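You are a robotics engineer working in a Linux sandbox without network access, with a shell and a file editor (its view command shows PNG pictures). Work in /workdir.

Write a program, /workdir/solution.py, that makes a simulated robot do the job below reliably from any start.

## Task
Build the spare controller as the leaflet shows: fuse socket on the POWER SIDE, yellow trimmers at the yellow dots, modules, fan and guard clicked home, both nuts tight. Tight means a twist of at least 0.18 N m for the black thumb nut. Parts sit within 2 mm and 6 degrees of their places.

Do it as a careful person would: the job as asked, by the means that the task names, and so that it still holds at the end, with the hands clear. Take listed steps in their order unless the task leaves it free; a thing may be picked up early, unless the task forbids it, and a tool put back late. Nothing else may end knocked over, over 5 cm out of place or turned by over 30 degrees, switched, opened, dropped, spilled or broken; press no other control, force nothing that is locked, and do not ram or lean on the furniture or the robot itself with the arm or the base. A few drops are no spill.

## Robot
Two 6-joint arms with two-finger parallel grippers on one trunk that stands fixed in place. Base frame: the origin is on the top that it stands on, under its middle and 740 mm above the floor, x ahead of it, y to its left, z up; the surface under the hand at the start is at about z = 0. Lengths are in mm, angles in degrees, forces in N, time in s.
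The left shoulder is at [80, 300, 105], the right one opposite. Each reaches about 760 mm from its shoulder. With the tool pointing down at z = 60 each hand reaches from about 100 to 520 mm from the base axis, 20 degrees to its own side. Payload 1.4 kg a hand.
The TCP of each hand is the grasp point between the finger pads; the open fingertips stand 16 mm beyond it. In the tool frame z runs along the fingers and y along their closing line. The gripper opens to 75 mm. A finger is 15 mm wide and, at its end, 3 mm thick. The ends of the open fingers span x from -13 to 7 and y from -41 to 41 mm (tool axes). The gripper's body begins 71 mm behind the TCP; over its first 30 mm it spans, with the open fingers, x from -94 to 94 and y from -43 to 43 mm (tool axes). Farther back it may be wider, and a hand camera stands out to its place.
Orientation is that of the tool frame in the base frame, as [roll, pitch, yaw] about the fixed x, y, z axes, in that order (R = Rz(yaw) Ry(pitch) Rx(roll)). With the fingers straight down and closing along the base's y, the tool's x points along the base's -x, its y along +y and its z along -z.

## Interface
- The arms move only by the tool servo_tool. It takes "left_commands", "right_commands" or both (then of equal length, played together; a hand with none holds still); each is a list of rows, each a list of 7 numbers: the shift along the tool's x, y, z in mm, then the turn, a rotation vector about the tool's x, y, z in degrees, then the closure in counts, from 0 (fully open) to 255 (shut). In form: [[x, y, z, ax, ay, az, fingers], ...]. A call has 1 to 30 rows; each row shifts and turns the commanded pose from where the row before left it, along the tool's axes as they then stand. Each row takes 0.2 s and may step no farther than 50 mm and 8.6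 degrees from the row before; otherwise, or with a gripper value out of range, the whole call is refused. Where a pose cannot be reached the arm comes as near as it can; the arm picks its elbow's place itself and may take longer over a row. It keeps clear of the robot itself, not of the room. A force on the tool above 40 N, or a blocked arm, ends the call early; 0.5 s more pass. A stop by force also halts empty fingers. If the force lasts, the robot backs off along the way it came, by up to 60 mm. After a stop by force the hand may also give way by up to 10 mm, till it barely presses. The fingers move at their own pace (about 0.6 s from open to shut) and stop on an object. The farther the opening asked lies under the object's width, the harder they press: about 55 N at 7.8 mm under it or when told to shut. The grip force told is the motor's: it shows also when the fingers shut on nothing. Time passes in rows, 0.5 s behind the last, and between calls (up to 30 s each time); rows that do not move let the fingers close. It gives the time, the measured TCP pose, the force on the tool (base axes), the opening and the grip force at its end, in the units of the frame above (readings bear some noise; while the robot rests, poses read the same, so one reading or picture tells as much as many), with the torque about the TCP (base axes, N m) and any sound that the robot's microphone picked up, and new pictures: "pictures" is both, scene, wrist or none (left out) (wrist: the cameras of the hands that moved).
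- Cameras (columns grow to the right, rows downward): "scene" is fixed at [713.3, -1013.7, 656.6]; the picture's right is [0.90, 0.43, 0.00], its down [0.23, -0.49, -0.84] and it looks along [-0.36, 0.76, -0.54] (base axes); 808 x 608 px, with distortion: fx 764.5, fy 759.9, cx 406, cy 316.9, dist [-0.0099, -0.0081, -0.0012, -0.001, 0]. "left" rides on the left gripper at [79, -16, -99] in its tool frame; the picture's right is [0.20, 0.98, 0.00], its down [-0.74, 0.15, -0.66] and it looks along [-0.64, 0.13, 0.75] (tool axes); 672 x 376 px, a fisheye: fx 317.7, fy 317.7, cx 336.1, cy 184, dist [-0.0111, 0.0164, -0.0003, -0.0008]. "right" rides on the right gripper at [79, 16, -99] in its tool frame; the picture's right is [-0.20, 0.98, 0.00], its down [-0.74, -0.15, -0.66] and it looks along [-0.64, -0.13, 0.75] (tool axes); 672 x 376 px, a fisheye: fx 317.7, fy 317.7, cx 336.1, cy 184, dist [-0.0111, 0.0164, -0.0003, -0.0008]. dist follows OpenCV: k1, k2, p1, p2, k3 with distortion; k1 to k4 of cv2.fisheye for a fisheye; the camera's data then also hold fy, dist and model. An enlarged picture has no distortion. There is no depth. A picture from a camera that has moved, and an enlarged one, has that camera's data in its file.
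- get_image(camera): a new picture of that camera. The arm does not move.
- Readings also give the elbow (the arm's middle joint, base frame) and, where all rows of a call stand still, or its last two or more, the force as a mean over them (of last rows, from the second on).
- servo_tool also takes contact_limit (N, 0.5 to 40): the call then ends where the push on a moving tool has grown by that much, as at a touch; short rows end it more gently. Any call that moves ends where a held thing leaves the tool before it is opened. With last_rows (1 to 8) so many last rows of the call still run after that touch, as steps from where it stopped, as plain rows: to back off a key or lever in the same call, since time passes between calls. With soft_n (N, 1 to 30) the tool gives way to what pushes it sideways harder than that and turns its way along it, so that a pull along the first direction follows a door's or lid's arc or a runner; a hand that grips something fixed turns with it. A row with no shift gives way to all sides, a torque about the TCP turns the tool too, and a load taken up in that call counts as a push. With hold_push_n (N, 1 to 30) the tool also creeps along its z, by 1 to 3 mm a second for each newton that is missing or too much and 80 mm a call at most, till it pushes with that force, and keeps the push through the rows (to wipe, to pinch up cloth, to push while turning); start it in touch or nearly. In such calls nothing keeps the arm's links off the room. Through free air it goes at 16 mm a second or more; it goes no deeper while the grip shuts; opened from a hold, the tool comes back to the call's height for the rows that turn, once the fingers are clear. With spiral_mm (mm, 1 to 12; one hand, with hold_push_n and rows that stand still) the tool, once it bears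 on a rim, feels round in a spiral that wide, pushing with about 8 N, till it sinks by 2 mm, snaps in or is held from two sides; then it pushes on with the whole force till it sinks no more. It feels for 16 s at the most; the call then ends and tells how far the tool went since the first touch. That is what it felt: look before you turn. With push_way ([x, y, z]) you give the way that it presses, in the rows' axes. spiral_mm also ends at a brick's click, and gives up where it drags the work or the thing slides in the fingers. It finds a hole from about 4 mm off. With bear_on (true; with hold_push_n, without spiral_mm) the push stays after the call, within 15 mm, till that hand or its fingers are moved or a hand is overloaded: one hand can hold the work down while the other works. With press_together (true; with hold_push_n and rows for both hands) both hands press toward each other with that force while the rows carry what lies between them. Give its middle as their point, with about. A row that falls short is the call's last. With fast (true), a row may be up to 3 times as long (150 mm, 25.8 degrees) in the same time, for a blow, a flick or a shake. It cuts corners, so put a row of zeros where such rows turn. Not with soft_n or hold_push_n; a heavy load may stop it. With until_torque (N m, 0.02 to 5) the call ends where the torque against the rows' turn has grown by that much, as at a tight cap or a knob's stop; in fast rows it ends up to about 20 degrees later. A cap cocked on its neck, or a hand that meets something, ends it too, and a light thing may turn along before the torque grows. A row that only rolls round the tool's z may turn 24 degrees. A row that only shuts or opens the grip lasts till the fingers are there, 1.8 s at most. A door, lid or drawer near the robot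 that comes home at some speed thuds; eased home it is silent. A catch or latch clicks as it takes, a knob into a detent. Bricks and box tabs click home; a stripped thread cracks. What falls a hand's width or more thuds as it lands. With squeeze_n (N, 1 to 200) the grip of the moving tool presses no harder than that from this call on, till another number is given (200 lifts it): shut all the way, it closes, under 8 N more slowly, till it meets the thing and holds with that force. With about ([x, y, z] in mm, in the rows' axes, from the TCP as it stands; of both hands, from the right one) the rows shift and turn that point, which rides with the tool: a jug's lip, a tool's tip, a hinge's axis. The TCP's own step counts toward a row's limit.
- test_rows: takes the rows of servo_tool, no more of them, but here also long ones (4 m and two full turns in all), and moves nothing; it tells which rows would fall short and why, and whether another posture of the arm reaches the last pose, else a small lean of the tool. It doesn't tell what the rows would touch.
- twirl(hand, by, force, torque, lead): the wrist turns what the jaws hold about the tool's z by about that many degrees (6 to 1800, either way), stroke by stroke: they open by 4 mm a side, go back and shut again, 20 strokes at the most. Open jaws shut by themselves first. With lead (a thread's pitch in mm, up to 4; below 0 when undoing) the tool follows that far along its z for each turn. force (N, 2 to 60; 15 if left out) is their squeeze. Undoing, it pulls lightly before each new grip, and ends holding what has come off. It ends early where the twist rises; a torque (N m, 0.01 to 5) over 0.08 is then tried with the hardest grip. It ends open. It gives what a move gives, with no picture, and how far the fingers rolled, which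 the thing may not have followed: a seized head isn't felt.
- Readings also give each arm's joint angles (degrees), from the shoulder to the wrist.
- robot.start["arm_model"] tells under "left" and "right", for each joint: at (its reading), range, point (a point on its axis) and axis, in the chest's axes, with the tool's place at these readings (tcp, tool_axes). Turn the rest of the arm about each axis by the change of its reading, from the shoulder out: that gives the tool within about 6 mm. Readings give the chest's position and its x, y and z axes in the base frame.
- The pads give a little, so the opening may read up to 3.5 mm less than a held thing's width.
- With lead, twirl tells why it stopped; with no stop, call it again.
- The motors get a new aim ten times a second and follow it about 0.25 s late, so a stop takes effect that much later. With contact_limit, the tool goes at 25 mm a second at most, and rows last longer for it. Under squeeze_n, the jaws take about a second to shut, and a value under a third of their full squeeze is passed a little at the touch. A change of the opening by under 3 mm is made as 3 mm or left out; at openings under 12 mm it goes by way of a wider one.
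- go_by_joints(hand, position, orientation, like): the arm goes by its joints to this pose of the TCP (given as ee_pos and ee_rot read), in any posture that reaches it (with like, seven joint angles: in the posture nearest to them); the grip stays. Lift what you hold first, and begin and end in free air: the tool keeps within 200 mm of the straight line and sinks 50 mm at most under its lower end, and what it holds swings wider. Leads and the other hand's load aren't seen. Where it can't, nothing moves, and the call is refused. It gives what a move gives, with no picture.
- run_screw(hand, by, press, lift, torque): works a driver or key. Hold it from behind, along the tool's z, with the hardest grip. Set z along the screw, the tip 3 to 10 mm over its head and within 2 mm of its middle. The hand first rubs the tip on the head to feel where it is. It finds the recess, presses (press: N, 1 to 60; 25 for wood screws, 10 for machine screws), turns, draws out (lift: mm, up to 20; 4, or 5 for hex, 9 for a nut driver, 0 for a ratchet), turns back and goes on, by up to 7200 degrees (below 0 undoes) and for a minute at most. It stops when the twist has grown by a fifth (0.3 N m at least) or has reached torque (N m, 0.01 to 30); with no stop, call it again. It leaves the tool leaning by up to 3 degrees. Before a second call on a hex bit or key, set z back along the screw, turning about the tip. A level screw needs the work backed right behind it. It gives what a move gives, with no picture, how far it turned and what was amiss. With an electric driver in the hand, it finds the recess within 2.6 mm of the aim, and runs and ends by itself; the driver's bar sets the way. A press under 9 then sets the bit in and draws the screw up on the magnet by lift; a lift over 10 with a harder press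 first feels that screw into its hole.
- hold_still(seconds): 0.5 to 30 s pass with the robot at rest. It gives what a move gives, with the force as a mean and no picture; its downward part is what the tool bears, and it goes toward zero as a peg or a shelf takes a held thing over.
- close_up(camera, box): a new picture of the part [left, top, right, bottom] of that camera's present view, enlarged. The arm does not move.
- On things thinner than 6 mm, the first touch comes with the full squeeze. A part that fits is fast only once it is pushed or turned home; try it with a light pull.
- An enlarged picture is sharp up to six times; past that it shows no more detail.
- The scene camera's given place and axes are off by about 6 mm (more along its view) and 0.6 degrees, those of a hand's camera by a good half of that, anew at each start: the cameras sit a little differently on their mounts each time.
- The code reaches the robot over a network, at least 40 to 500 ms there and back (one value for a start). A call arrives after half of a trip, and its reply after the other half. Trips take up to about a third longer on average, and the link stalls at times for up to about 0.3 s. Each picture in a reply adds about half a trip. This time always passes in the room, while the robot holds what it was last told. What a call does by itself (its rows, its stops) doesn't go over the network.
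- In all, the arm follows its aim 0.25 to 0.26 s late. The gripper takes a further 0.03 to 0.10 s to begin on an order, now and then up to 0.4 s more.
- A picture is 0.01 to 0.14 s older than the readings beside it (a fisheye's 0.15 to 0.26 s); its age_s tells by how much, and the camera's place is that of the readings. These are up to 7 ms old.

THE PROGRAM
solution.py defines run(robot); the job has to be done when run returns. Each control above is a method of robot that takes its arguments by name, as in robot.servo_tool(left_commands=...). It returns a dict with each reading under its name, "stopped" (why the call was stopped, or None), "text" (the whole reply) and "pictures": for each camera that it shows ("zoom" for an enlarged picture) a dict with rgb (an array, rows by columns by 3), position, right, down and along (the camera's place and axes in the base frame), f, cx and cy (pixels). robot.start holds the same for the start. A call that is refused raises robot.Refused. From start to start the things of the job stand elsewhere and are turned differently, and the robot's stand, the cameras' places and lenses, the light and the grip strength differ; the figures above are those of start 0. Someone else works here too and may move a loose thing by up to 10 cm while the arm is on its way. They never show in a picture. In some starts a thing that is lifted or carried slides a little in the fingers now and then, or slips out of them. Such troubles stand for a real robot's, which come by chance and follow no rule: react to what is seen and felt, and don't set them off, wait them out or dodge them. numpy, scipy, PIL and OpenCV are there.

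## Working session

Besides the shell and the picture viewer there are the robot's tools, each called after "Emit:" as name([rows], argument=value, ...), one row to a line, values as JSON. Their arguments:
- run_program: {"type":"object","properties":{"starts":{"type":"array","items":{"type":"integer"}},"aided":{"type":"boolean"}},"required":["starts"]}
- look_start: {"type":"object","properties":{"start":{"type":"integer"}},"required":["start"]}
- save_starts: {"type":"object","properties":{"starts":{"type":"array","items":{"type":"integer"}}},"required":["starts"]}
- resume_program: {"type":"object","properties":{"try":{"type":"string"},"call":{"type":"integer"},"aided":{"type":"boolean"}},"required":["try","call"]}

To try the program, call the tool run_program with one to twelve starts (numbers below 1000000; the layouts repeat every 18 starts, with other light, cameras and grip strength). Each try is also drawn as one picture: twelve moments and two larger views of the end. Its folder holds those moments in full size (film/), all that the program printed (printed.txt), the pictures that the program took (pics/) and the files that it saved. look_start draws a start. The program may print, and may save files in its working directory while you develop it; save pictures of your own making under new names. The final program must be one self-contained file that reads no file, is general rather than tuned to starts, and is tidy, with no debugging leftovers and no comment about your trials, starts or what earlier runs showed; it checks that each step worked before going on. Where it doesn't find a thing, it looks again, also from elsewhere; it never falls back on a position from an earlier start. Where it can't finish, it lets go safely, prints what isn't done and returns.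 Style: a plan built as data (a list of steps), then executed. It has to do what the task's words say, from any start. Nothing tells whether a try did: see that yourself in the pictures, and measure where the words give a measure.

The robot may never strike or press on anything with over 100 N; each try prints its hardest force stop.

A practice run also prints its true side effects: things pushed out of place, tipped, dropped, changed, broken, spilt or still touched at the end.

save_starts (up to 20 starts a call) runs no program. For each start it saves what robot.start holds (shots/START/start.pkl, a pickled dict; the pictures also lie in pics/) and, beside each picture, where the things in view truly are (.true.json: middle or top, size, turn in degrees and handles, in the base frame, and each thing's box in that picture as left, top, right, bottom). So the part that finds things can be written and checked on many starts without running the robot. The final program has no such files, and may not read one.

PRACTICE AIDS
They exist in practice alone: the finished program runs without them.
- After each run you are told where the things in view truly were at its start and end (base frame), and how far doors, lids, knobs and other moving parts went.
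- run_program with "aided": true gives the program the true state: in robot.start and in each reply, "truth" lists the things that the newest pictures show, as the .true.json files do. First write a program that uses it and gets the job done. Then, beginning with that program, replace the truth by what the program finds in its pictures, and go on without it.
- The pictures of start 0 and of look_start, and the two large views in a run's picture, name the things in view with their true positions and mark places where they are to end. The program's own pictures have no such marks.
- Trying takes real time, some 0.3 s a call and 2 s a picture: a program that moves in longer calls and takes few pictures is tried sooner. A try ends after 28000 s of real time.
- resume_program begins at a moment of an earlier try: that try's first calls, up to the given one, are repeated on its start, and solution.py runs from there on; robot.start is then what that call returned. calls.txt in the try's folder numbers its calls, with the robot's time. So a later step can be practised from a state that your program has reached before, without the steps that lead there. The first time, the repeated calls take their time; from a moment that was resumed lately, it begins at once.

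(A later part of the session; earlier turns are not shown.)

```bash
cd /workdir; cat src/k_handle.py src/i_move.py src/f_bench.py
```

```text
# ---------------------------------------------------------------- handling

TOUCH_DEPTH = 13        # so far past a surface the soft arm is sent to press on it with a few newtons


class Handler(Looker):
    """Picks parts up and sets them down."""

    def lift(self, arm, height):
        """Raises the hand; if what it grips does not come along, it lets go of that."""
        path = arm.rise(arm.joints, height)
        start, end = arm.tool_at(np.array(path)[[0, -1]])[:, 2, 3]
        self.go(arm, path[1:], stride=10)
        if arm.held and end - arm.tool[2, 3] > max(0.6 * (end - start), 12):
            name = arm.held.kind.name
            self.let_go(arm)
            raise Trouble(f"the {name} does not come up")

    def reach_for(self, arm, thing, approach, opening):
        """Hovers over a thing; gives the joints that approach it as it is seen from there, or None."""
        if not arm.calibrated:
            self.calibrate(arm)
        arm.open_to(opening, now=False)
        self.travel(arm, arm.above(thing.pose @ approach, HOVER))
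        seen = self.sight(arm, thing, 20, (10, 10, 6, 2, 2, 4))
        if thing.kind.shape.radius < 20:    # so small a thing's size tells its distance poorly; its level helps
            ray = seen[:3, 3] - (arm.tool @ arm.mount)[:3, 3]
            seen = moved(seen, 0.22 * ray / ray[2] * (thing.middle - carry(seen, thing.kind.shape.middle))[2])
        joints = arm.solve(seen @ approach)
        if arm.leeway(joints) < 0 or norm((seen - thing.pose)[:2, 3]) > 14 or thing.kind.apart(seen, thing.pose) > 15:
            self.bench.put(thing, seen)
            return None
        return joints

    def close_on(self, arm, joints, opening, height):
        """Comes down from a height to these joints with the fingers so far open, and shuts them."""
        arm.open_to(opening, now=False)
        path = arm.rise(joints, height)
        self.go(arm, path[:1:-1], stride=12)
        arm.settle(path[2], 0.8)
        self.go(arm, path[1::-1], stride=5)
        DEV("at grip", data=np.r_[offset(arm.tool, arm.tool_at(joints)), tilt_of(arm.tool), arm.tool[2, 0]])
        arm.settle(joints, 1.0, 1)
        arm.open_to(0)

    def pick(self, thing, pick):
        """Takes a thing up; False if it turns out to lie too far from where it was thought to."""
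        arm, width = pick.room.arm, pick.grip.width
        joints = self.reach_for(arm, thing, pick.approach, width + 2 * pick.gap + 6)
        if joints is None:
            return False
        self.close_on(arm, joints, width + 2 * pick.gap, HOVER)
        DEV("shut", data=np.r_[arm.opening, width, offset(arm.tool, arm.tool_at(joints))])
        higher = arm.solve(moved(arm.tool, 2.5 * (arm.tool @ inv(pick.grip.pose))[:3, 2]))
        if arm.opening > width + 2 and arm.leeway(higher) > 0:      # the fingers caught on a wider ledge below
            opening = arm.opening + 6
            arm.open_to(opening)
            self.close_on(arm, higher, opening, 16)
            DEV("shut again", data=np.r_[arm.opening, width, offset(arm.tool, arm.tool_at(joints))])
        if not -4.5 < arm.opening - width < 2:
            raise Trouble(f"the fingers missed the {thing.kind.name}")
        miss = offset(np.eye(4), inv(arm.tool) @ arm.tool_at(joints)) * (1, 0, 1, 0, 1, 0)
        arm.held, arm.hold = thing, pose(miss[:3], miss[3:]) @ inv(pick.grip.pose)
        self.lift(arm, HOVER)
        self.sense_hold(arm)
        return True

    def touch(self, arm, tool):
        """Sets the shut fingers lightly on what lies under them at this pose."""
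        arm.open_to(0)
        path = arm.rise(arm.solve(tool), HOVER)
        self.go(arm, path[:1:-1], stride=10)
        self.go(arm, [path[1], path[0], arm.solve(moved(tool, -TOUCH_DEPTH * UP))], stride=3)

    def drag(self, thing, drag):
        """Draws a thing along the bench under a fingertip."""
        arm = drag.arm
        joints = self.reach_for(arm, thing, drag.approach, 40)
        if joints is not None:
            tool = arm.tool_at(joints)
            self.touch(arm, tool)
            DEV("touched", data=np.r_[offset(tool, arm.tool), arm.read("ft_force"), arm.joints])
            shifts = np.linspace(0, drag.shift, 9)[1:] - TOUCH_DEPTH * UP
            self.go(arm, [arm.solve(moved(tool, shift)) for shift in shifts], stride=6)
            DEV("dragged", data=np.r_[offset(tool, arm.tool), drag.shift, arm.read("ft_force")])
            thing.pose = moved(thing.pose, drag.shift)
            self.lift(arm, HOVER)

    def sense_hold(self, arm):
        """Measures how the part sits between the fingers."""
        thing, shape, tool = arm.held, arm.held.kind.shape, arm.tool
        if arm.opening < 2:
            raise Trouble(f"the {thing.kind.name} has slipped out")
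        middle = carry(arm.hold, shape.middle)
        view = self.picture(arm, carry(tool, middle), shape.radius + 8)
        view.blockers = view.arms
        across = np.cross((0, 1, 0), middle - arm.mount[:3, 3])

        def slipped(slide, pivot):
            return tool @ pose(middle + slide * across / norm(across), (0, pivot, 0)) @ pose(-middle) @ arm.hold

        def hunt(slip, slides, pivots, turn=0):
            starts = [slipped(slide, turn + pivot) for slide, pivot in itertools.product(slides, pivots)]
            return view.hunt(shape, slipped(0, turn), (2 * slip, 0.7, 2 * slip, 1.5, 3.5 * slip, 2.5), starts, tool)

        fit = hunt(1, (-1.5, 1.5, -3, 3), (0,))
        if fit.edges < 0.7:
            fit = hunt(2.5, range(-9, 10, 3), range(-24, 25, 8))
        if fit.edges < 0.7 and thing.kind.lying:
            other = max((hunt(2.5, (-6, 0, 6), (-12, 12), turn) for turn in range(45, 360, 45)),
                        key=lambda each: each.merit)
            fit = other if other.merit > max(fit.merit + 0.08, 0.6) else fit
        DEV("hold " + thing.kind.name, view, [(shape, fit)], np.r_[offset(arm.hold @ pose(shape.middle), inv(arm.tool) @ fit.pose @ pose(shape.middle)), arm.opening])
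        if not fit.likely:
            raise Trouble(f"the {thing.kind.name} has slipped")
        arm.hold = inv(tool) @ fit.pose

    def touch_down(self, arm, tool):
        """Lowers the hand to a pose, and on till it or its load rests on something."""
        for depth in (8, 16, 24):
            target = moved(tool, -depth * UP)
            free = arm.follow([arm.solve(target)], stride=3, contact_limit=6)
            DEV("touch", data=np.r_[depth, offset(tool, arm.tool), arm.read("ft_force")])
            if not free or arm.tool[2, 3] - target[2, 3] > 5:
                break

    def let_go(self, arm):
        thing, width = arm.held, arm.opening
        arm.relax()
        thing.pose, arm.held = arm.tool @ arm.hold, None
        arm.open_to(max(width + 2 * GAP + 1, 13))
        self.lift(arm, HOVER)

    def set_down(self, arm, frame):
        thing = arm.held
        DEV("set down", data=frame[:3, 3])
        self.travel(arm, arm.above(frame @ inv(arm.hold), 22))
        with suppress(Trouble):
            self.sense_hold(arm)
        tool = frame @ inv(arm.hold)
        self.touch_down(arm, tool if arm.leeway(arm.solve(tool)) > 0 else moved(arm.tool, -22 * UP))
        self.let_go(arm)
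        self.bench.put(thing, thing.pose)
        thing.error = 4.0


# ---------------------------------------------------------------- moving about

HOVER = 40


class Mover:
    """Takes the arms from place to place, one at a time."""

    def __init__(self, robot):
        self.robot, self.random = Link(robot), np.random.default_rng(0)
        self.arms = [Arm(self.robot, name) for name in ("left", "right")]
        self.bench = Bench(self.arms)

    def other(self, arm):
        return self.arms[arm is self.arms[0]]

    def go(self, arm, path, **options):
        self.other(arm).command = None
        if not arm.follow(path, **options):
            raise Trouble(f"the {arm.name} arm was stopped: {arm.reply['stopped'] or 'out of reach'}")

    def swing(self, arm, joints):
        """Goes to high joints by way of the folded posture, which clears everything on the bench."""
        turn = np.eye(6)[0]
        start = arm.rise(arm.joints, np.clip(260 - arm.tool[2, 3], 1, 170))[::-7][::-1]
        self.go(arm, [*start, FOLDED + start[-1] * turn, FOLDED + joints * turn, joints])

    def park(self, arm, joints=None):
        joints = arm.parked if joints is None else joints
        if abs(arm.joints - joints).max() > 8:
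            self.swing(arm, joints)

    def headway(self, room, start, end):
        """The least height by which the hand and its load clear things between these joints."""
        arm = room.arm
        way = np.linspace(start, end, 2 + int(abs(end - start).max() / 2))
        if arm.leeway(way).min() < min(0, arm.leeway(way[[0, -1]]).min()):
            return 0.0
        tools = arm.tool_at(way)
        opening = max(arm.opening, FULL_OPENING * (1 - arm.closure / 255))
        least = room.clearance(tools, *hand_skin(arm.side, round(opening))).min()
        return min(least, room.clearance(tools @ arm.hold, *crate(arm.held.kind, 0)).min()) if arm.held else least

    def travel(self, arm, joints):
        """Goes to these joints over everything, and as low as that allows."""
        if not np.isfinite(joints).all():
            raise Trouble(f"the {arm.name} arm is too short")
        self.park(self.other(arm))
        heights = np.maximum(self.bench.heights(arm), 10)
        room = Room(arm, cv2.dilate(heights, np.ones((25, 25))))
        if arm.tool[2, 3] > 250 and abs(arm.joints[0] - joints[0]) > 60:
            self.swing(arm, FOLDED + joints * np.eye(6)[0])
        ups, downs = arm.rise(arm.joints, 240), arm.rise(joints, 240)
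        for up, down in sorted(itertools.product((0, 2, 4, 7, 11, 16, 22, 30), repeat=2), key=sum):
            if max(up, down) <= 2 * min(up, down) + 11 and self.headway(room, ups[up], downs[down]) > 14:
                self.go(arm, ups[1:up + 1][::-3][::-1] + downs[down:0:-3] + [joints])
                break
        else:
            self.swing(arm, downs[-1])
            self.go(arm, downs[::-3])
        DEV("lag", data=arm.command - arm.read_joints)
        arm.relax()

    def vantage(self, arm, point, distance, slant=0, liking=None):
        """Joints from which the hand's camera looks down on a point, if it can at this slant; or None."""
        tools = any_attitudes(self.random, 3000, 70)
        rays = tools[:, :3, :3] @ carry(placed(arm.mount, (0, 0, 0)), (0, -0.22, 0.975))
        distances = distance * (1 + 1.5 * self.random.uniform(size=len(tools)) ** 3)
        tools[:, :3, 3] = point - rays * distances[:, None] - tools[:, :3, :3] @ arm.mount[:3, 3]
        joints = arm.solve(tools)
        costs = (4 + slant / 5) * abs(np.cos(np.radians(slant)) + rays[:, 2]) + 2 * distances / distance
        costs += norm(joints - arm.joints, axis=1) / 150 if liking is None else liking(joints)
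        able = np.flatnonzero((arm.leeway(joints) > 6) & (rays[:, 2] < -0.55))
        room = Room(arm, cv2.dilate(self.bench.heights(arm), np.ones((15, 15))))
        for i in able[np.argsort(costs[able])]:
            eye = point - rays[i] * distances[i]
            sight = np.linspace(eye, point - 40 * rays[i], 60)
            if self.headway(room, joints[i], joints[i]) > 20 and (on_map(room.heights, sight) < sight[:, 2] + 45).all():
                return joints[i]
        return None


# ---------------------------------------------------------------- the bench

MAP_CORNER, MAP_SIZE = np.array([-500, -1000]), (1500, 2000)
CLUTTER_HEIGHT = 22
GOOD_FIT = 0.42


@dataclass(eq=False)
class Thing:
    kind: Kind
    pose: np.ndarray
    error: float = 4.0      # how far off its pose may be
    seated: bool = False

    @property
    def middle(self):
        return carry(self.pose, self.kind.shape.middle)

    @property
    def foot(self):
        return carry(self.pose, self.kind.shape.corners)[:, 2].min()

    def towing_point(self, way):
        """A point on its top, so far back that a pull along this way does not tip it."""
        corners = carry(self.pose, self.kind.shape.corners) - self.middle
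        halves = np.ptp(self.kind.shape.corners, axis=0) / 2
        half = min(abs(corners @ way).max(), 1 / abs(way @ self.pose[:3, :3] / halves).max())
        return self.middle + corners[:, 2].max() * UP + way * np.clip(half - 3.2 * corners[:, 2].max(), 4 - half, 0)

    def spans(self, point):
        """Whether a point lies over or under it."""
        return (abs(carry(inv(self.pose), point))[:2] < self.kind.shape.bounds[0, 1, :2]).all()


def on_map(grid, points):
    cells = np.clip(np.round(points[..., :2] - MAP_CORNER).astype(int), 0, np.array(MAP_SIZE) - 1)
    return grid[cells[..., 1], cells[..., 0]]


def nearest(kind, frame, reference):
    """Of the poses in which a part looks the same, the one nearest to a reference."""
    return min((frame @ turn for turn in kind.turns), key=lambda each: norm(turn_of(inv(reference) @ each)))


def levelled(view, kind, fit):
    """The fit of a part that rests level, if that does about as well."""
    for rest, turn in itertools.product([*kind.rests, *kind.fallen], kind.turns):
        up = (fit.pose @ turn)[:3, :3] @ rest[2, :3]
        if angle_between(up, UP) < 6 and kind.shape.radius < 45:
            middle = carry(fit.pose, kind.shape.middle)
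            guess = pose(middle) @ aligning(up, UP) @ pose(-middle) @ fit.pose
            level = view.refine(kind.shape, guess, (5, 5, 3, 0.5, 0.5, 5), 1)
            return level if level.score > fit.score - 0.06 else fit
    return fit


class Bench:
    """What is known of the things on the bench, and of the room that they leave."""

    def __init__(self, arms):
        self.arms, self.things = arms, []
        self.seen, self.bare = np.zeros((2, *MAP_SIZE[::-1]), bool)

    def all(self, name):
        return [thing for thing in self.things if thing.kind.name == name]

    def one(self, name):
        return self.all(name)[0]

    def lacks(self, name):
        return KINDS[name].count - len(self.all(name))

    def loose(self, name=None):
        held = [arm.held for arm in self.arms]
        return [thing for thing in (self.all(name) if name else self.things)
                if thing.kind.pinches and not thing.seated and thing not in held]

    def fixtures(self):
        return [(STAND, np.eye(4))] + [(BACKDROP, leaflet.pose) for leaflet in self.all("leaflet")]

    def veil(self, view, *but):
        """Tells a view what may hide things in it."""
        things = [(thing.kind.shape, thing.pose) for thing in self.things if thing not in but]
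        view.blockers = self.fixtures() + things + view.arms

    def level(self, point, *but):
        """The height at which a thing would lie at this point."""
        return max([thing.pose[2, 3] + thing.kind.floor for thing in self.things
                    if thing.kind.floor and thing not in but and thing.spans(point)], default=0.0)

    def put(self, thing, frame):
        """Notes where a loose thing was seen. Its height is known better than the cameras tell it."""
        thing.pose = frame
        gap = thing.foot - (self.level(thing.middle, thing) if thing.kind.shape.radius < 45 else 0)
        propped = thing.kind.name == "board" and gap > 3
        if abs(gap) < 8 + 4 * thing.error and not propped:
            thing.pose = moved(frame, -gap * UP)

    def heights(self, arm, *but, clutter=CLUTTER_HEIGHT):
        """A map of the heights that this arm's hand has to clear."""
        others = [body for other in self.arms for body in other.bodies(other.parked)[:1 if other is arm else None]]
        bodies = [(shape, frame, 8.0) for shape, frame in self.fixtures() + others]
        bodies += [(thing.kind.shape, thing.pose, thing.error) for thing in self.things
                   if thing not in (*but, arm.held) and thing.kind.name != "leaflet"]
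        solids = [(carry(frame, np.r_[solid.foot, solid.top]), margin)
                  for shape, frame, margin in bodies for solid in shape.solids]
        grid = np.float32(self.seen & ~self.bare) * clutter
        layer = np.zeros_like(grid)
        for corners, margin in sorted(solids, key=lambda solid: solid[0][:, 2].max()):
            paint_over(layer, corners[:, :2] - MAP_CORNER, corners[:, 2].max(), margin)
        return np.maximum(grid, layer)

    def chart(self, view):
        """Notes where the view shows bare bench, and where something unknown."""
        self.veil(view)
        ground = inv(view.camera) @ pose((*MAP_CORNER, 4))
        seen, bare = (cv2.warpPerspective(np.uint8(mask), view.lens @ ground[:3, [0, 1, 3]], MAP_SIZE,
                                          flags=cv2.WARP_INVERSE_MAP | cv2.INTER_NEAREST)
                      for mask in (~view.covered(margin=8), view.bench > 0.5))
        ahead = np.greater.outer(ground[2, 1] * np.arange(MAP_SIZE[1]) + ground[2, 3],
                                 -ground[2, 0] * np.arange(MAP_SIZE[0]))
        seen = (seen > 0) & ahead
        odd = cv2.morphologyEx(np.uint8(seen & (bare == 0)), cv2.MORPH_OPEN, np.ones((7, 7)))
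        known = np.zeros_like(odd)
        for thing in self.things:
            paint_over(known, carry(thing.pose, thing.kind.shape.corners)[:, :2] - MAP_CORNER, 1, 12)
        self.bare[seen] = odd[seen] == 0
        self.seen = (self.seen | seen) & (self.bare | (known == 0))

    def taken(self, thing):
        """Whether a thing of about this size is known in its place already."""
        radius = thing.kind.shape.radius
        return any(norm(other.middle - thing.middle) < (0.9 if other.kind is thing.kind else 0.6) * radius
                   for other in self.things if 0.5 < other.kind.shape.radius / radius < 2)

    def within_station(self, point):
        bases = self.all("base")
        return not bases or norm(point[:2] - bases[0].middle[:2]) < 560

    def sightings(self, view, kind, close):
        """Fits of a kind of part to the unexplained patches of its paint, the best first."""
        radius, fits = kind.shape.radius, []
        give = 1 if radius < 30 or kind.name in ("base", "board", "hood") else 0.3 if close else 0.03
        spread = (radius / 2, radius / 2, 4 if close else give * (1.5 + radius / 25), 3 * give, 3 * give, 15)
        for pixel in view.seeds(kind)[:12]:
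            level = self.level(view.on_level(pixel, 12)[0]) if radius < 45 else 0
            point = view.on_level(pixel, level + 10)[0]
            if not self.within_station(point):
                continue
            attitudes = kind.attitudes(15 if radius < 45 else 7.5)
            fit = view.locate(kind, [kind.resting(each, point, level) for each in attitudes], 0.8 * radius, spread)
            if close and fit.score < 0.65 and fit.paints > 0.3 and (kind.lying or kind.name == "board"):
                leans = [spin(z=way) @ spin(x=25 if kind.lying else 8) @ spin(z=-way) for way in range(0, 360, 60)]
                guesses = [kind.resting(lean @ each, point, level) for lean in leans for each in attitudes]
                leaning = view.locate(kind, guesses, 0.8 * radius, (10, 10, 4, 12, 12, 15), keep=10)
                fit = leaning if leaning.score > fit.score + 0.05 else fit
            fits.append(levelled(view, kind, fit) if close else fit)
        return sorted(fits, key=lambda fit: -fit.evidence)

    def spot(self, view, name, close=False):
        """Adds such things of a kind as are lacking and show in the view."""
        kind = KINDS[name]
        if not self.lacks(name):
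            return
        self.veil(view)
        for fit in self.sightings(view, kind, close):
            thing = Thing(kind, fit.pose, 1.5 if close else 5.0)
            self.put(thing, fit.pose)
            if fit.evidence > GOOD_FIT and fit.shown > 0.5 and self.lacks(name) and not self.taken(thing):
                self.things.append(thing)
                DEV("spot " + name, view, [(kind.shape, fit)], np.r_[thing.middle, fit.pose[2, 3] - thing.pose[2, 3]], quiet=True)

    def spot_leaflet(self, view):
        """The leaflet leans somewhere along a long side of the base."""
        self.veil(view)
        base = self.one("base")
        level = pose(base.middle * (1, 1, 0), (0, 0, heading(base.pose[:3, 0])))
        guesses = [level @ turn @ pose((x, y, 0)) for turn in base.kind.turns
                   for x in (-40, 0, 40) for y in range(190, 260, 20)]
        fit = max((view.refine(LEAFLET, guess, (20, 20, 0.1, 0.1, 0.1, 5), 20, 200) for guess in guesses),
                  key=lambda fit: fit.evidence)
        if fit.score < 0.1:
            raise Trouble("the leaflet is not to be seen")
        self.things.append(Thing(KINDS["leaflet"], fit.pose))
```

```bash
cd /workdir; cat src/a_head.py src/c_parts.py src/g_calibration.py
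```

```text
"""Builds the spare controller as its leaflet shows.

Every part is found by fitting a model of it to the pictures. A planner chains grasps and
stopovers until a part can be set on its seat from above. Lengths are in mm, angles in degrees.
"""
import itertools
import re
from contextlib import suppress
from dataclasses import dataclass, replace
from functools import cache, cached_property

import cv2
import numpy as np
from scipy.optimize import least_squares
from scipy.spatial.transform import Rotation

# ---------------------------------------------------------------- poses

UP = np.array([0.0, 0.0, 1.0])
inv = np.linalg.inv
norm = np.linalg.norm


def pose(shift=(0, 0, 0), turn=(0, 0, 0)):
    """A 4 x 4 pose from a shift and a rotation vector."""
    matrix = np.eye(4)
    matrix[:3, :3] = cv2.Rodrigues(np.radians(np.asarray(turn, float)))[0]
    matrix[:3, 3] = shift
    return matrix


def spin(x=0, y=0, z=0):
    return pose(turn=(x, y, z))


def moved(frame, shift):
    """The same pose, shifted along the outer axes."""
    return pose(shift) @ frame


def placed(frame, point):
    """The same attitude at another point."""
    return moved(frame, np.asarray(point) - frame[:3, 3])


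def turn_of(frame):
    return np.degrees(Rotation.from_matrix(frame[:3, :3]).as_rotvec())


def heading(vector):
    return np.degrees(np.arctan2(vector[1], vector[0]))


def upright(frame):
    """The level pose with the same place and heading."""
    return pose(frame[:3, 3], (0, 0, heading(frame[:3, 0])))


def angle_between(a, b):
    return np.degrees(np.arctan2(norm(np.cross(a, b)), np.dot(a, b)))


def carry(frame, points):
    """Points, given in a frame or a stack of frames, in the outer axes."""
    points = np.asarray(points, float)
    if frame.ndim == 2:
        return points @ frame[:3, :3].T + frame[:3, 3]
    return points @ frame[:, :3, :3].transpose(0, 2, 1) + frame[:, None, :3, 3]


def offset(frame, target):
    """Shift and turn, in the outer axes, that take a frame to a target."""
    return np.r_[target[:3, 3] - frame[:3, 3], turn_of(target @ inv(frame))]


def nudged(frame, step):
    """The inverse of offset."""
    return placed(spin(*step[3:]) @ frame, frame[:3, 3] + step[:3])


def aligning(a, b):
    """The least turn that lays direction a along direction b."""
    axis = np.cross(a, b)
    return spin(*axis / (norm(axis) + 1e-12) * angle_between(a, b))



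# ---------------------------------------------------------------- the kit

STUD_X, STUD_TOP, RIM, POST_TOP, BOARD_TOP, SOCKET_TOP, HOOD_TOP = 68, 66, 15.5, 9.6, 1.6, 8.2, 34.7
DRIVER_SOCKETS = [(26 * column, 27) for column in range(-2, 3)]
RADIO_SOCKET, TERMINAL_SOCKET, FUSE_SOCKET = (46, -32), (0, -35), (-46, -33)


def socket(middle, half_x, half_y, paint="black"):
    return walls(span(half_x + 2.64, middle[0]), span(half_y + 2.62, middle[1]), 2.23,
                 (BOARD_TOP, SOCKET_TOP), paint)


def both(x):
    return -x, x


BASE = Shape([
    box(span(83), span(53), (0, 3), "blue"), *walls(span(83), span(53), 3, (0, RIM), "blue"),
    box(span(105), span(12), (0, 3.2), "blue"),
    *[rod(x, y, 5, (3, POST_TOP), "blue") for x in (-70, 0, 70) for y in both(40)],
    *[rod(x, 0, 4.6, (3, 6.2), "metal") for x in both(95)],
    *[rod(x, 0, 2.45, z, paint, 8) for x in both(STUD_X)
      for z, paint in (((3, 55), "any"), ((55, STUD_TOP), "metal"))]])
BOARD = Shape([
    box(span(78), span(48), (0, BOARD_TOP), "board"),
    *[wall for middle in DRIVER_SOCKETS for wall in socket(middle, 6, 8.5)],
    *socket(RADIO_SOCKET, 9, 6), *socket(TERMINAL_SOCKET, 10, 4, "green"), *socket(FUSE_SOCKET, 8, 2),
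    *[dot(x, 10.9, 2.7, BOARD_TOP, "yellow", 8) for x, _ in DRIVER_SOCKETS],
    *[dot(x, 0, 3.2, BOARD_TOP, "any") for x in both(STUD_X)],
    box(span(7, 38), span(7, -7), (BOARD_TOP, 2.8), "black"),
    *[rod(x, -8, 3.5, z, paint) for x in (-34, -46)
      for z, paint in (((BOARD_TOP, 9.4), "black"), ((9.4, 9.6), "metal"))],
    box(span(15), span(6.9, -8), (BOARD_TOP, 3.6), "metal"),
    *[box(span(0.78, x), span(6.9, -8), (BOARD_TOP, 19.4), "metal") for x in np.linspace(-14.25, 14.25, 7)]])
DRIVER = Shape([
    box(span(6.1), span(8.5), (0, 9), "black", 0.6), box(span(8.1), span(11.05), (9, 11), "purple", 0.2),
    box(span(6.95), span(7.08, 3), (11, 14), "metal"),
    *[box(span(0.75, x), span(7.08, 3), (11, 24.1), "metal") for x in np.linspace(-6.2, 6.2, 5)],
    box(span(3.55), span(2.6, -8), (11, 14.9), "yellow", 0.5)])
RADIO = Shape([
    box(span(9), span(6), (0, 9), "black", 1.0), box(span(12.5), span(8), (9, 11.1), "navy", 0.3),
    box(span(9), span(6.2), (11.1, 20.1), "metal", 0.8)])
TERMINAL = Shape([
    box(span(10), span(4), (0, 7.7), "green", 1.0), box(span(11), span(6.5), (7.7, 21.7), "green", 1.0),
    *[rod(x, 0, 1.75, (21.7, 22.2), "any", 8) for x in (-7.5, -2.5, 2.5, 7.5)]])
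FUSE = Shape([box(span(8), span(2.05), (0, 7.7), "red", 0.7), box(span(9.5), span(3.5), (7.7, 20.7), "red", 0.7)])
HOOD = Shape([
    box(span(83), span(53), (0, HOOD_TOP), "blue"), *walls(span(28.3), span(28.3), 2.9, (HOOD_TOP, 44.4), "blue"),
    dot(0, 0, 22, HOOD_TOP, "black", 24), *[dot(x, 0, 3.3, HOOD_TOP, "any") for x in both(STUD_X)]])
FAN = Shape([
    prism([(-22, -25), (22, -25), (25, -22), (25, 22), (22, 25), (-22, 25), (-25, 22), (-25, -22)],
          (0, 19.2), "black"), dot(0, 0, 9.2, 19.2, "white", 16)])
GUARD = Shape([
    box(span(28), span(28), (0, 9.5), "white"),
    *[box(span(4.37, 11.22 * x), span(4.37, 11.22 * y), (9.45, 9.52), "any")
      for x, y in itertools.product((-1.5, -0.5, 0.5, 1.5), repeat=2)]])
LOBE = np.array([(10.82, -4.48), (13.2, -1), (13.2, 1), (10.82, 4.48)])
NUT = Shape([
    *[shifted(spin(z=turn), prism(np.r_[LOBE, -LOBE], (3.9, 14.8), "black")) for turn in np.arange(22.5, 180, 45)],
    rod(0, 0, 8.2, (0, 3.9), "black"), dot(0, 0, 4.3, 14.8, "metal"), dot(0, 0, 2.8, 14.83, "any")])
TRAY, RAIL = (Shape([box(span(x), span(y), (0, 11.9), "any"), box(span(x), span(y), (11.9, 12), "wood")])
              for x, y in ((95, 55), (45, 6)))
LEAFLET = Shape([shifted(spin(x=63), box(span(210), (0, 297), (-2, 0), "paper"))])
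# The room that the leaflet's stand and the wall behind it take up.
BACKDROP = Shape([box(span(210), (10 * step, 195), (0, 20 * step + 15), "other") for step in range(14)]
                 + [box(span(3000), (200, 600), (0, 1000), "other")])


@dataclass
class Pinch:
    """Where the fingers may close on a part: their axis, and the box that the fingertips keep to."""
    axis: int
    x: tuple
    y: tuple
    z: tuple
    final: bool = True      # whether the hand's camera sees enough to fit the part when it is held so


@dataclass(eq=False)
class Kind:
    """A kind of part. Its frame stands at the middle of its underside, as it is when fitted."""
    name: str
    shape: Shape
    key: str                # the paint by which it is spotted
    symmetry: int = 1       # how often it looks the same in a full turn
    count: int = 1
    pinches: tuple = ()
    lying: tuple = ()       # how else than upright it may be laid down
    fallen: tuple = ()      # how else it may come to rest
    lean: int = 0           # how far from upright it may be let go, and still stand
    floor: float = None     # the height at which other things may lie in it or on it

    @property
    def rests(self):
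        return [np.eye(4), *self.lying]

    @property
    def turns(self):
        return [spin(z=360 * step / self.symmetry) for step in range(self.symmetry)]

    def resting(self, attitude, point, level=0.0):
        """Its pose in this attitude, with its middle over a point and its foot on a level."""
        frame = placed(attitude, (0, 0, 0))
        middle, corners = carry(frame, self.shape.middle), carry(frame, self.shape.corners)
        return moved(frame, (*(point[:2] - middle[:2]), level - corners[:, 2].min()))

    def attitudes(self, step):
        """Every way in which it may rest, turned in such steps."""
        return [spin(z=yaw) @ rest for number, rest in enumerate([*self.rests, *self.fallen])
                for yaw in np.arange(0, 360 / (1 if number else self.symmetry), step)]

    def apart(self, a, b):
        """The angle between two of its poses, as far as they can be told apart."""
        return min(norm(turn_of(inv(a) @ b @ turn)) for turn in self.turns)


def crosswise(half, stray, z):
    """The two pinches on a square part."""
    return Pinch(0, span(half), span(stray), z), Pinch(1, span(stray), span(half), z)


ON_FLANK, ON_END_OR_HEAD = (spin(x=90),), (spin(y=90), spin(x=180))
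KINDS = {kind.name: kind for kind in [
    Kind("base", BASE, "blue", 2, floor=3),
    Kind("leaflet", LEAFLET, "paper"),
    Kind("tray", TRAY, "wood", 2, floor=8),
    Kind("rail", RAIL, "wood", 2, count=2),
    Kind("board", BOARD, "board", floor=BOARD_TOP, pinches=(
        Pinch(0, span(15), span(6, -8), (4.5, 19)), Pinch(1, span(6), span(6.9, -8), (4.5, 19), final=False))),
    Kind("driver", DRIVER, "purple", count=5, lying=(spin(y=94), spin(y=-94)),
         fallen=tuple(spin(x=angle) for angle in (94, -94, 125, 180)), lean=10, pinches=(
        Pinch(0, span(7), span(5.5, 3), (14, 24.5)), Pinch(1, span(4.5), span(7.1, 3), (18, 28.5)),
        Pinch(0, span(8.1), span(7), (4, 16), final=False), Pinch(1, span(5), span(11), (4, 16)),
        Pinch(2, span(4.5), span(5.5, 3), (0, 24.1)))),
    Kind("radio", RADIO, "navy", 2, lying=ON_FLANK, fallen=ON_END_OR_HEAD, lean=8, pinches=(
        Pinch(0, span(9), span(4.5), (14.6, 25)), Pinch(1, span(5.5), span(6.2), (14.2, 24.5)),
        Pinch(0, span(12.5), span(5), (4, 16)), Pinch(1, span(8), span(8), (4, 16), final=False),
        Pinch(2, span(5.5), span(4.5), (0, 20.1)))),
    Kind("terminal block", TERMINAL, "green", 2, lying=ON_FLANK, fallen=ON_END_OR_HEAD, lean=6, pinches=(
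        Pinch(0, span(11), span(4), (11, 20)), Pinch(1, span(5.5), span(6.5), (10.5, 20)),
        Pinch(2, span(5.5), span(4), (0, 22)))),
    Kind("fuse", FUSE, "red", 2, lying=ON_FLANK, fallen=ON_END_OR_HEAD, lean=6, pinches=(
        Pinch(0, span(9.5), span(2.3), (10.5, 19)), Pinch(1, span(5.5), span(3.5), (10, 19)),
        Pinch(2, span(5.5), span(2.3), (0, 20.7)))),
    Kind("hood", HOOD, "blue", 2, floor=HOOD_TOP, pinches=crosswise(28.3, 9, (36.5, 44))),
    Kind("fan", FAN, "black", 4, fallen=ON_FLANK, lean=15, pinches=crosswise(25, 9, (11.5, 19))),
    Kind("guard", GUARD, "white", 4, pinches=crosswise(28, 9, (2, 9.5))),
    Kind("nut", NUT, "black", 8, count=2, fallen=ON_FLANK, lean=9, pinches=crosswise(12.4, 6, (4, 14))),
]}


# ---------------------------------------------------------------- calibration

class Calibration:
    """Finds the arms' trims and the base's place from sightings of the base."""
    SPREAD = np.r_[[1, 1.5, 1.5, 3, 3, 3] * 2, 12, 12, 2]

    def __init__(self, arms, base_pose):
        self.arms, self.sightings = arms, []
        self.prior = self.state = np.r_[np.zeros(12), base_pose[:2, 3], heading(base_pose[:3, 0])]

    @staticmethod
    def base(state):
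        return pose((*state[12:14], 0), (0, 0, state[14]))

    def misses(self, state):
        misses = [(state - self.prior) / self.SPREAD]
        for arm, joints, seen, weights in self.sightings:
            frame = arm.tool_at(joints + state[6 * self.arms.index(arm):][:6]) @ seen
            misses.append(weights @ min((offset(frame @ turn, self.base(state)) for turn in KINDS["base"].turns),
                                        key=lambda miss: norm(miss[3:])))
        return np.concatenate(misses)

    def add(self, arm, seen, spread):
        """Takes in a sighting, trims the arms, and gives the base's pose."""
        slack = np.diag([1.2] * 3 + [0.3] * 3) ** 2
        self.sightings.append((arm, arm.read_joints, inv(arm.tool) @ seen, inv(np.linalg.cholesky(spread + slack))))
        self.state = least_squares(self.misses, self.state, x_scale=self.SPREAD, loss="soft_l1", f_scale=2).x
        for number, each in enumerate(self.arms):
            each.trim = self.state[6 * number:][:6]
        return self.base(self.state)
```

```bash
cd /workdir; ls runs | tail -15; cd runs/046_start92; grep -v -E ' lag |spot |  >' log.txt | cut -c1-220 | head -120
```

```text
045_start80
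045_start81
045_start82
045_start84
045_start87
046_start90
046_start91
046_start92
046_start93
046_start94
046_start95
046_start96
046_start97
046_start98
046_start99
18 mount 0.84x0.97/0.15 [-1.47  0.49 -0.66  0.17 -0.12 -0.04]
19 calibrate 0.65x0.96/0.94 [ 2.72  7.77 10.99 -2.62  2.04 -2.9 ]
19 trim  [ 0.18 -0.66 -1.57  4.18  1.5   2.06 -0.24]
22 calibrate 0.88x0.97/0.92 [ 3.8  -2.27 -4.65  0.51 -1.85  0.23]
22 trim  [-0.1  -1.15 -0.15  2.74  0.77  0.6  -0.52]
25 calibrate 0.91x0.98/0.92 [ 0.29  6.38 -2.48  0.88 -1.06 -0.28]
25 trim  [ 0.09 -0.76  0.13  1.28  0.78  1.77 -0.85]
28 calibrate 0.54x0.93/0.94 [-4.46 -3.92 12.09 -2.89  2.78  0.17]
28 trim  [ 0.09 -1.32  0.09  2.22  1.03  1.87 -1.15]
31 survey  [ 379.  -180.1   33. ]
31 CHECKPOINT bearings  [wall 143 cpu 26 mem 305] t=75
34 survey  [137.5 -88.1  14.5]
34 route board right  [  2.3   8.   30.    3.7 132.7 -93.3  18.6]
37 sight board 0.95x0.76/0.95 [ 8.86 -3.66  4.73  0.14 -0.72  0.  ]
42 at grip  [ 0.78  0.54  0.01  0.05 -0.1  -0.08  4.18  0.01]
43 shut  [29.2 30.   0.7  0.9  0.5  0.2 -0.2  0. ]
44 TROUBLE board  the right arm was stopped: stopped in row 6 (right hand): the held thing left the tool; the commanded pose is now the measured one @ persist>fit>fetch>take>pick>lift>go
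51 survey  [140.7 -97.6  15.7]
51 route board right  [  2.5   8.   13.8   1.2 136.2 -93.9  15.6]
54 sight board 0.93x0.71/0.87 [ 3.57 -0.36  5.92 -0.12  0.01  0.27]
57 at grip  [-1.42  0.48  0.62 -0.03  0.04  0.11  1.25 -0.02]
59 shut  [13.3  13.8   0.24  0.59  0.61  0.13 -0.11 -0.09]
61 hold board 0.94x0.73/0.79 [ 0.72  0.02 -0.19 -0.18  0.02  0.17 13.3 ]
61 set down  [ 291.5 -374.8    0.     0.     3.     1.3    0.     1. ]
64 hold board 0.93x0.71/0.80 [ 0.17 -0.11  0.    0.02 -0.03 -0.05 13.3 ]
65 touch  [ 8.   -0.78  0.61  7.69 -0.24  0.5   0.04 -1.2   0.5  -0.8 ]
71 survey  [ 290.5 -374.2   17.4]
71 route board right  [   1.3    8.    30.     1.2  289.9 -367.4   11.5]
74 sight board 0.93x0.75/0.90 [-0.49 -4.34  3.16 -0.02  0.12  0.11]
79 at grip  [-0.03 -0.25  1.12  0.08  0.17  0.11  1.17 -0.01]
81 shut  [29.2 30.   1.7 -1.   1.3 -0.1 -0.2 -0.1]
83 hold board 0.91x0.69/0.83 [ 0.2 -0.3 -0.3 -0.2  0.1 -0.1 29.2]
83 CHECKPOINT board held  [wall 295 cpu 53 mem 305] t=191
86 hold board 0.93x0.77/0.85 [-0.2  0.3  2.8  0.1  2.2  0.1 29.2]
87 sight base 0.57x0.93/0.54 [-0.79  0.7   0.12 -0.13  0.24  0.12]
87 line up  [ 0.6 -0.2 65.5 -1.8 -0.2 -0.8]
89 hold board 0.94x0.77/0.85 [ 0.2  0.2  0.1 -0.  -0.1  0.1 29.2]
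90 sight base 0.74x0.86/0.55 [-2.47 -1.62  0.09 -0.41  0.46  0.13]
90 line up  [-1.2  3.6 64.1  1.8  0.   0. ]
94 before  [-0.3  2.2 64.2  1.  -0.   0. ]
95 enter  [-0.5  2.6 63.2  2.6 -0.2  0.1  1.4 -0.1 18.4]
96 spiral  [ 1.   1.4 64.   0.1 -0.   0.4 -3.  -1.1  9.1]
99 hold board 0.94x0.78/0.84 [ 0.1 -0.9  0.2 -0.2  0.1  0.1 29.2]
100 sight base 0.76x0.85/0.55 [-2.42 -1.2  -2.33 -0.28  0.51 -0.06]
100 line up  [ 1.1  0.5 68.  -0.1  0.   0.2]
103 before  [ 0.2 -0.5 66.9  0.   0.1 -0. ]
104 enter  [-0.4 -0.2 65.2  2.2 -0.2  0.   1.8 -1.1 17.5]
105 spiral  [ 2.7 -2.1 52.9 -0.8 -0.7  0.  -0.1 -0.1 -1.3]
108 hold board 0.92x0.77/0.84 [-0.3  0.5 -0.6  0.1 -0.1 -0.  29.2]
109 sight base 0.55x0.92/0.54 [-0.28  1.98  0.26  0.35 -0.16  0.11]
109 line up  [ 1.6 -3.  66.1 -0.9 -0.4 -0.1]
112 before  [-0.3  0.4 68.7  0.2 -0.   0.2]
113 enter  [-0.2  1.3 63.4  2.4 -0.1 -0.1  1.8 -1.1 17.6]
114 spiral  [ 2.5 -0.8 63.9 -0.7 -0.1 -1.1 -3.  -0.2  8.4]
117 hold board 0.91x0.78/0.84 [-0.3  0.3  0.1 -0.1 -0.2  0.1 29.2]
118 sight base 0.73x0.86/0.55 [-2.79 -1.03  0.82 -0.37  0.45  0.18]
118 line up  [-0.3  2.8 65.2  0.8  0.1 -0.3]
120 before  [-0.   0.2 66.3  0.1  0.   0. ]
121 enter  [-0.5 -0.7 62.7  1.7 -0.1  0.1  3.4 -0.4 16.6]
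122 spiral  [ 3.1 -1.6 53.4  0.4 -4.1  0.3 -0.1 -0.2 -1.7]
124 TROUBLE board  the board does not go in @ persist>fit>offer>enter
127 set down  [ 320.  -377.8    0.     0.     1.9    1.1    0.     1. ]
130 hold board 0.91x0.71/0.85 [ 0.5 -0.2 -0.2  0.2 -0.3 -0.1 29.2]
131 touch  [ 8.   -2.02  0.37  6.64 -0.04  0.71  0.23  0.    0.1  -0.6 ]
137 survey  [ 317.7 -377.3   16.4]
137 route board right  [   2.2    8.    30.     1.   314.4 -374.4   14.2]
140 sight board 0.94x0.76/0.91 [ 2.2  -2.54  1.14 -0.5   0.34  0.15]
143 at grip  [ 0.53 -0.46 -0.27 -0.08 -0.04 -0.1   1.3  -0.01]
144 shut  [29.2 30.   0.4  0.2 -0.6 -0.1 -0.   0.1]
146 hold board 0.93x0.70/0.84 [-0.6 -0.1 -0.   0.   0.1  0.  29.2]
146 CHECKPOINT board held  [wall 517 cpu 75 mem 305] t=363
149 hold board 0.89x0.77/0.85 [ 0.2  0.1  0.  -0.2 -0.  -0.1 29.2]
150 sight base 0.67x0.93/0.55 [-1.43  0.54  0.15  0.08  0.11 -0.03]
150 line up  [ 3.2  1.1 73.5  0.6 -0.2 -0.1]
152 hold board 0.88x0.78/0.85 [ 0.2  0.2  0.1 -0.   0.1 -0.  29.2]
153 sight base 0.74x0.86/0.54 [-2.83 -1.25  0.19 -0.37  0.45  0.21]
153 line up  [-0.1  1.9 64.4  1.6  0.1 -0.3]
157 before  [ 0.3  1.4 64.8  1.  -0.  -0.2]
158 enter  [-0.4  1.3 63.5  2.3 -0.4 -0.1  4.5 -1.4 18. ]
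159 spiral  [ 4.59 -1.93 17.68  0.67 -7.51  0.08 -0.1   0.7  -0.2 ]
162 touch  [ 8.    0.52 -1.97  8.19 -0.32 -0.06  0.07 -1.4  -0.2   0.  ]
165 CHECKPOINT board offered  [wall 579 cpu 80 mem 305] t=415
166 sight board 0.91x0.82/0.92 [-0.8  -0.34  0.43  0.34  0.25 -0.16]
167 sight base 0.56x0.74/0.60 [-0.11  1.33  2.26  0.09  0.04  0.12]
167 CHECK board  [ 2.19 -3.28  2.6  -0.73  0.02 -0.  ]
170 sight board 0.91x0.79/1.00 [-1.47 -1.67 -1.48  0.    0.05 -0.19]
171 sight base 0.64x0.79/0.67 [-0.15 -2.52  0.03 -0.07  0.07 -0.1 ]
171 CHECK board  [ 0.51 -3.58  3.99 -0.63  0.15  0.02]
174 sight board 0.94x0.77/1.00 [ 0.08  0.89 -0.43  0.05 -0.07  0.  ]
175 sight base 0.67x0.76/0.60 [ 0.77  0.7  -2.44 -0.11  0.35 -0.04]
175 CHECK board  [ 1.57 -4.71  4.31 -0.32 -0.03 -0.04]
175 TROUBLE board  the board does not sit in its place @ persist>fit>rest>check
182 survey  [ 375.  -184.8   26.4]
185 survey  [ 375.  -184.8   26.4]
201 survey  [ 379.  -180.1    0. ]
204 survey  [265.7 -67.2   0. ]
207 survey  [ 492.4 -293.     0. ]
210 survey  [ 605.3 -179.7    0. ]
213 survey  [378.6  46.2   0. ]
216 survey  [491.9 -66.8   0. ]
219 survey  [ 266.1 -293.5    0. ]
222 survey  [265.2 159.1   0. ]
225 survey  [ 379.5 -406.4    0. ]
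228 survey  [ 152.7 -180.6    0. ]
231 survey  [ 605.7 -406.     0. ]
238 mount 0.92x0.94/0.17 [-5.04 -1.39  8.39  0.17 -0.08 -0.06]
239 calibrate 0.00x0.00/0.00 [0. 0. 0. 0. 0. 8.]
242 mount 0.75x0.94/0.15 [ 0.29  0.37 -1.28 -0.07 -0.06  0.04]
243 calibrate 0.00x0.00/0.00 [0. 0. 0. 0. 0. 8.]
246 mount 0.67x0.98/0.15 [0.18 0.37 1.33 0.12 0.05 0.06]
247 calibrate 0.00x0.00/0.00 [0. 0. 0. 0. 0. 8.]
250 mount 0.82x0.92/0.15 [-0.5  -0.71 -0.01  0.03 -0.08 -0.05]
251 calibrate 0.00x0.00/0.00 [0. 0. 0. 0. 0. 8.]
254 mount 0.83x0.92/0.14 [-0.08 -0.22 -1.05 -0.11  0.01  0.  ]
255 calibrate 0.00x0.00/0.00 [0. 0. 0. 0. 0. 8.]
258 mount 0.77x0.97/0.15 [ 0.39  0.74  0.98 -0.04 -0.06  0.05]
259 calibrate 0.00x0.00/0.00 [0. 0. 0. 0. 0. 8.]
262 mount 0.86x0.94/0.15 [-0.11 -0.55  0.29  0.18  0.01 -0.03]
263 calibrate 0.00x0.00/0.00 [0. 0. 0. 0. 0. 8.]
263 TROUBLE board  the left hand's camera does not find the base @ persist>fit>fetch>find>search>survey>face>calibrate
```

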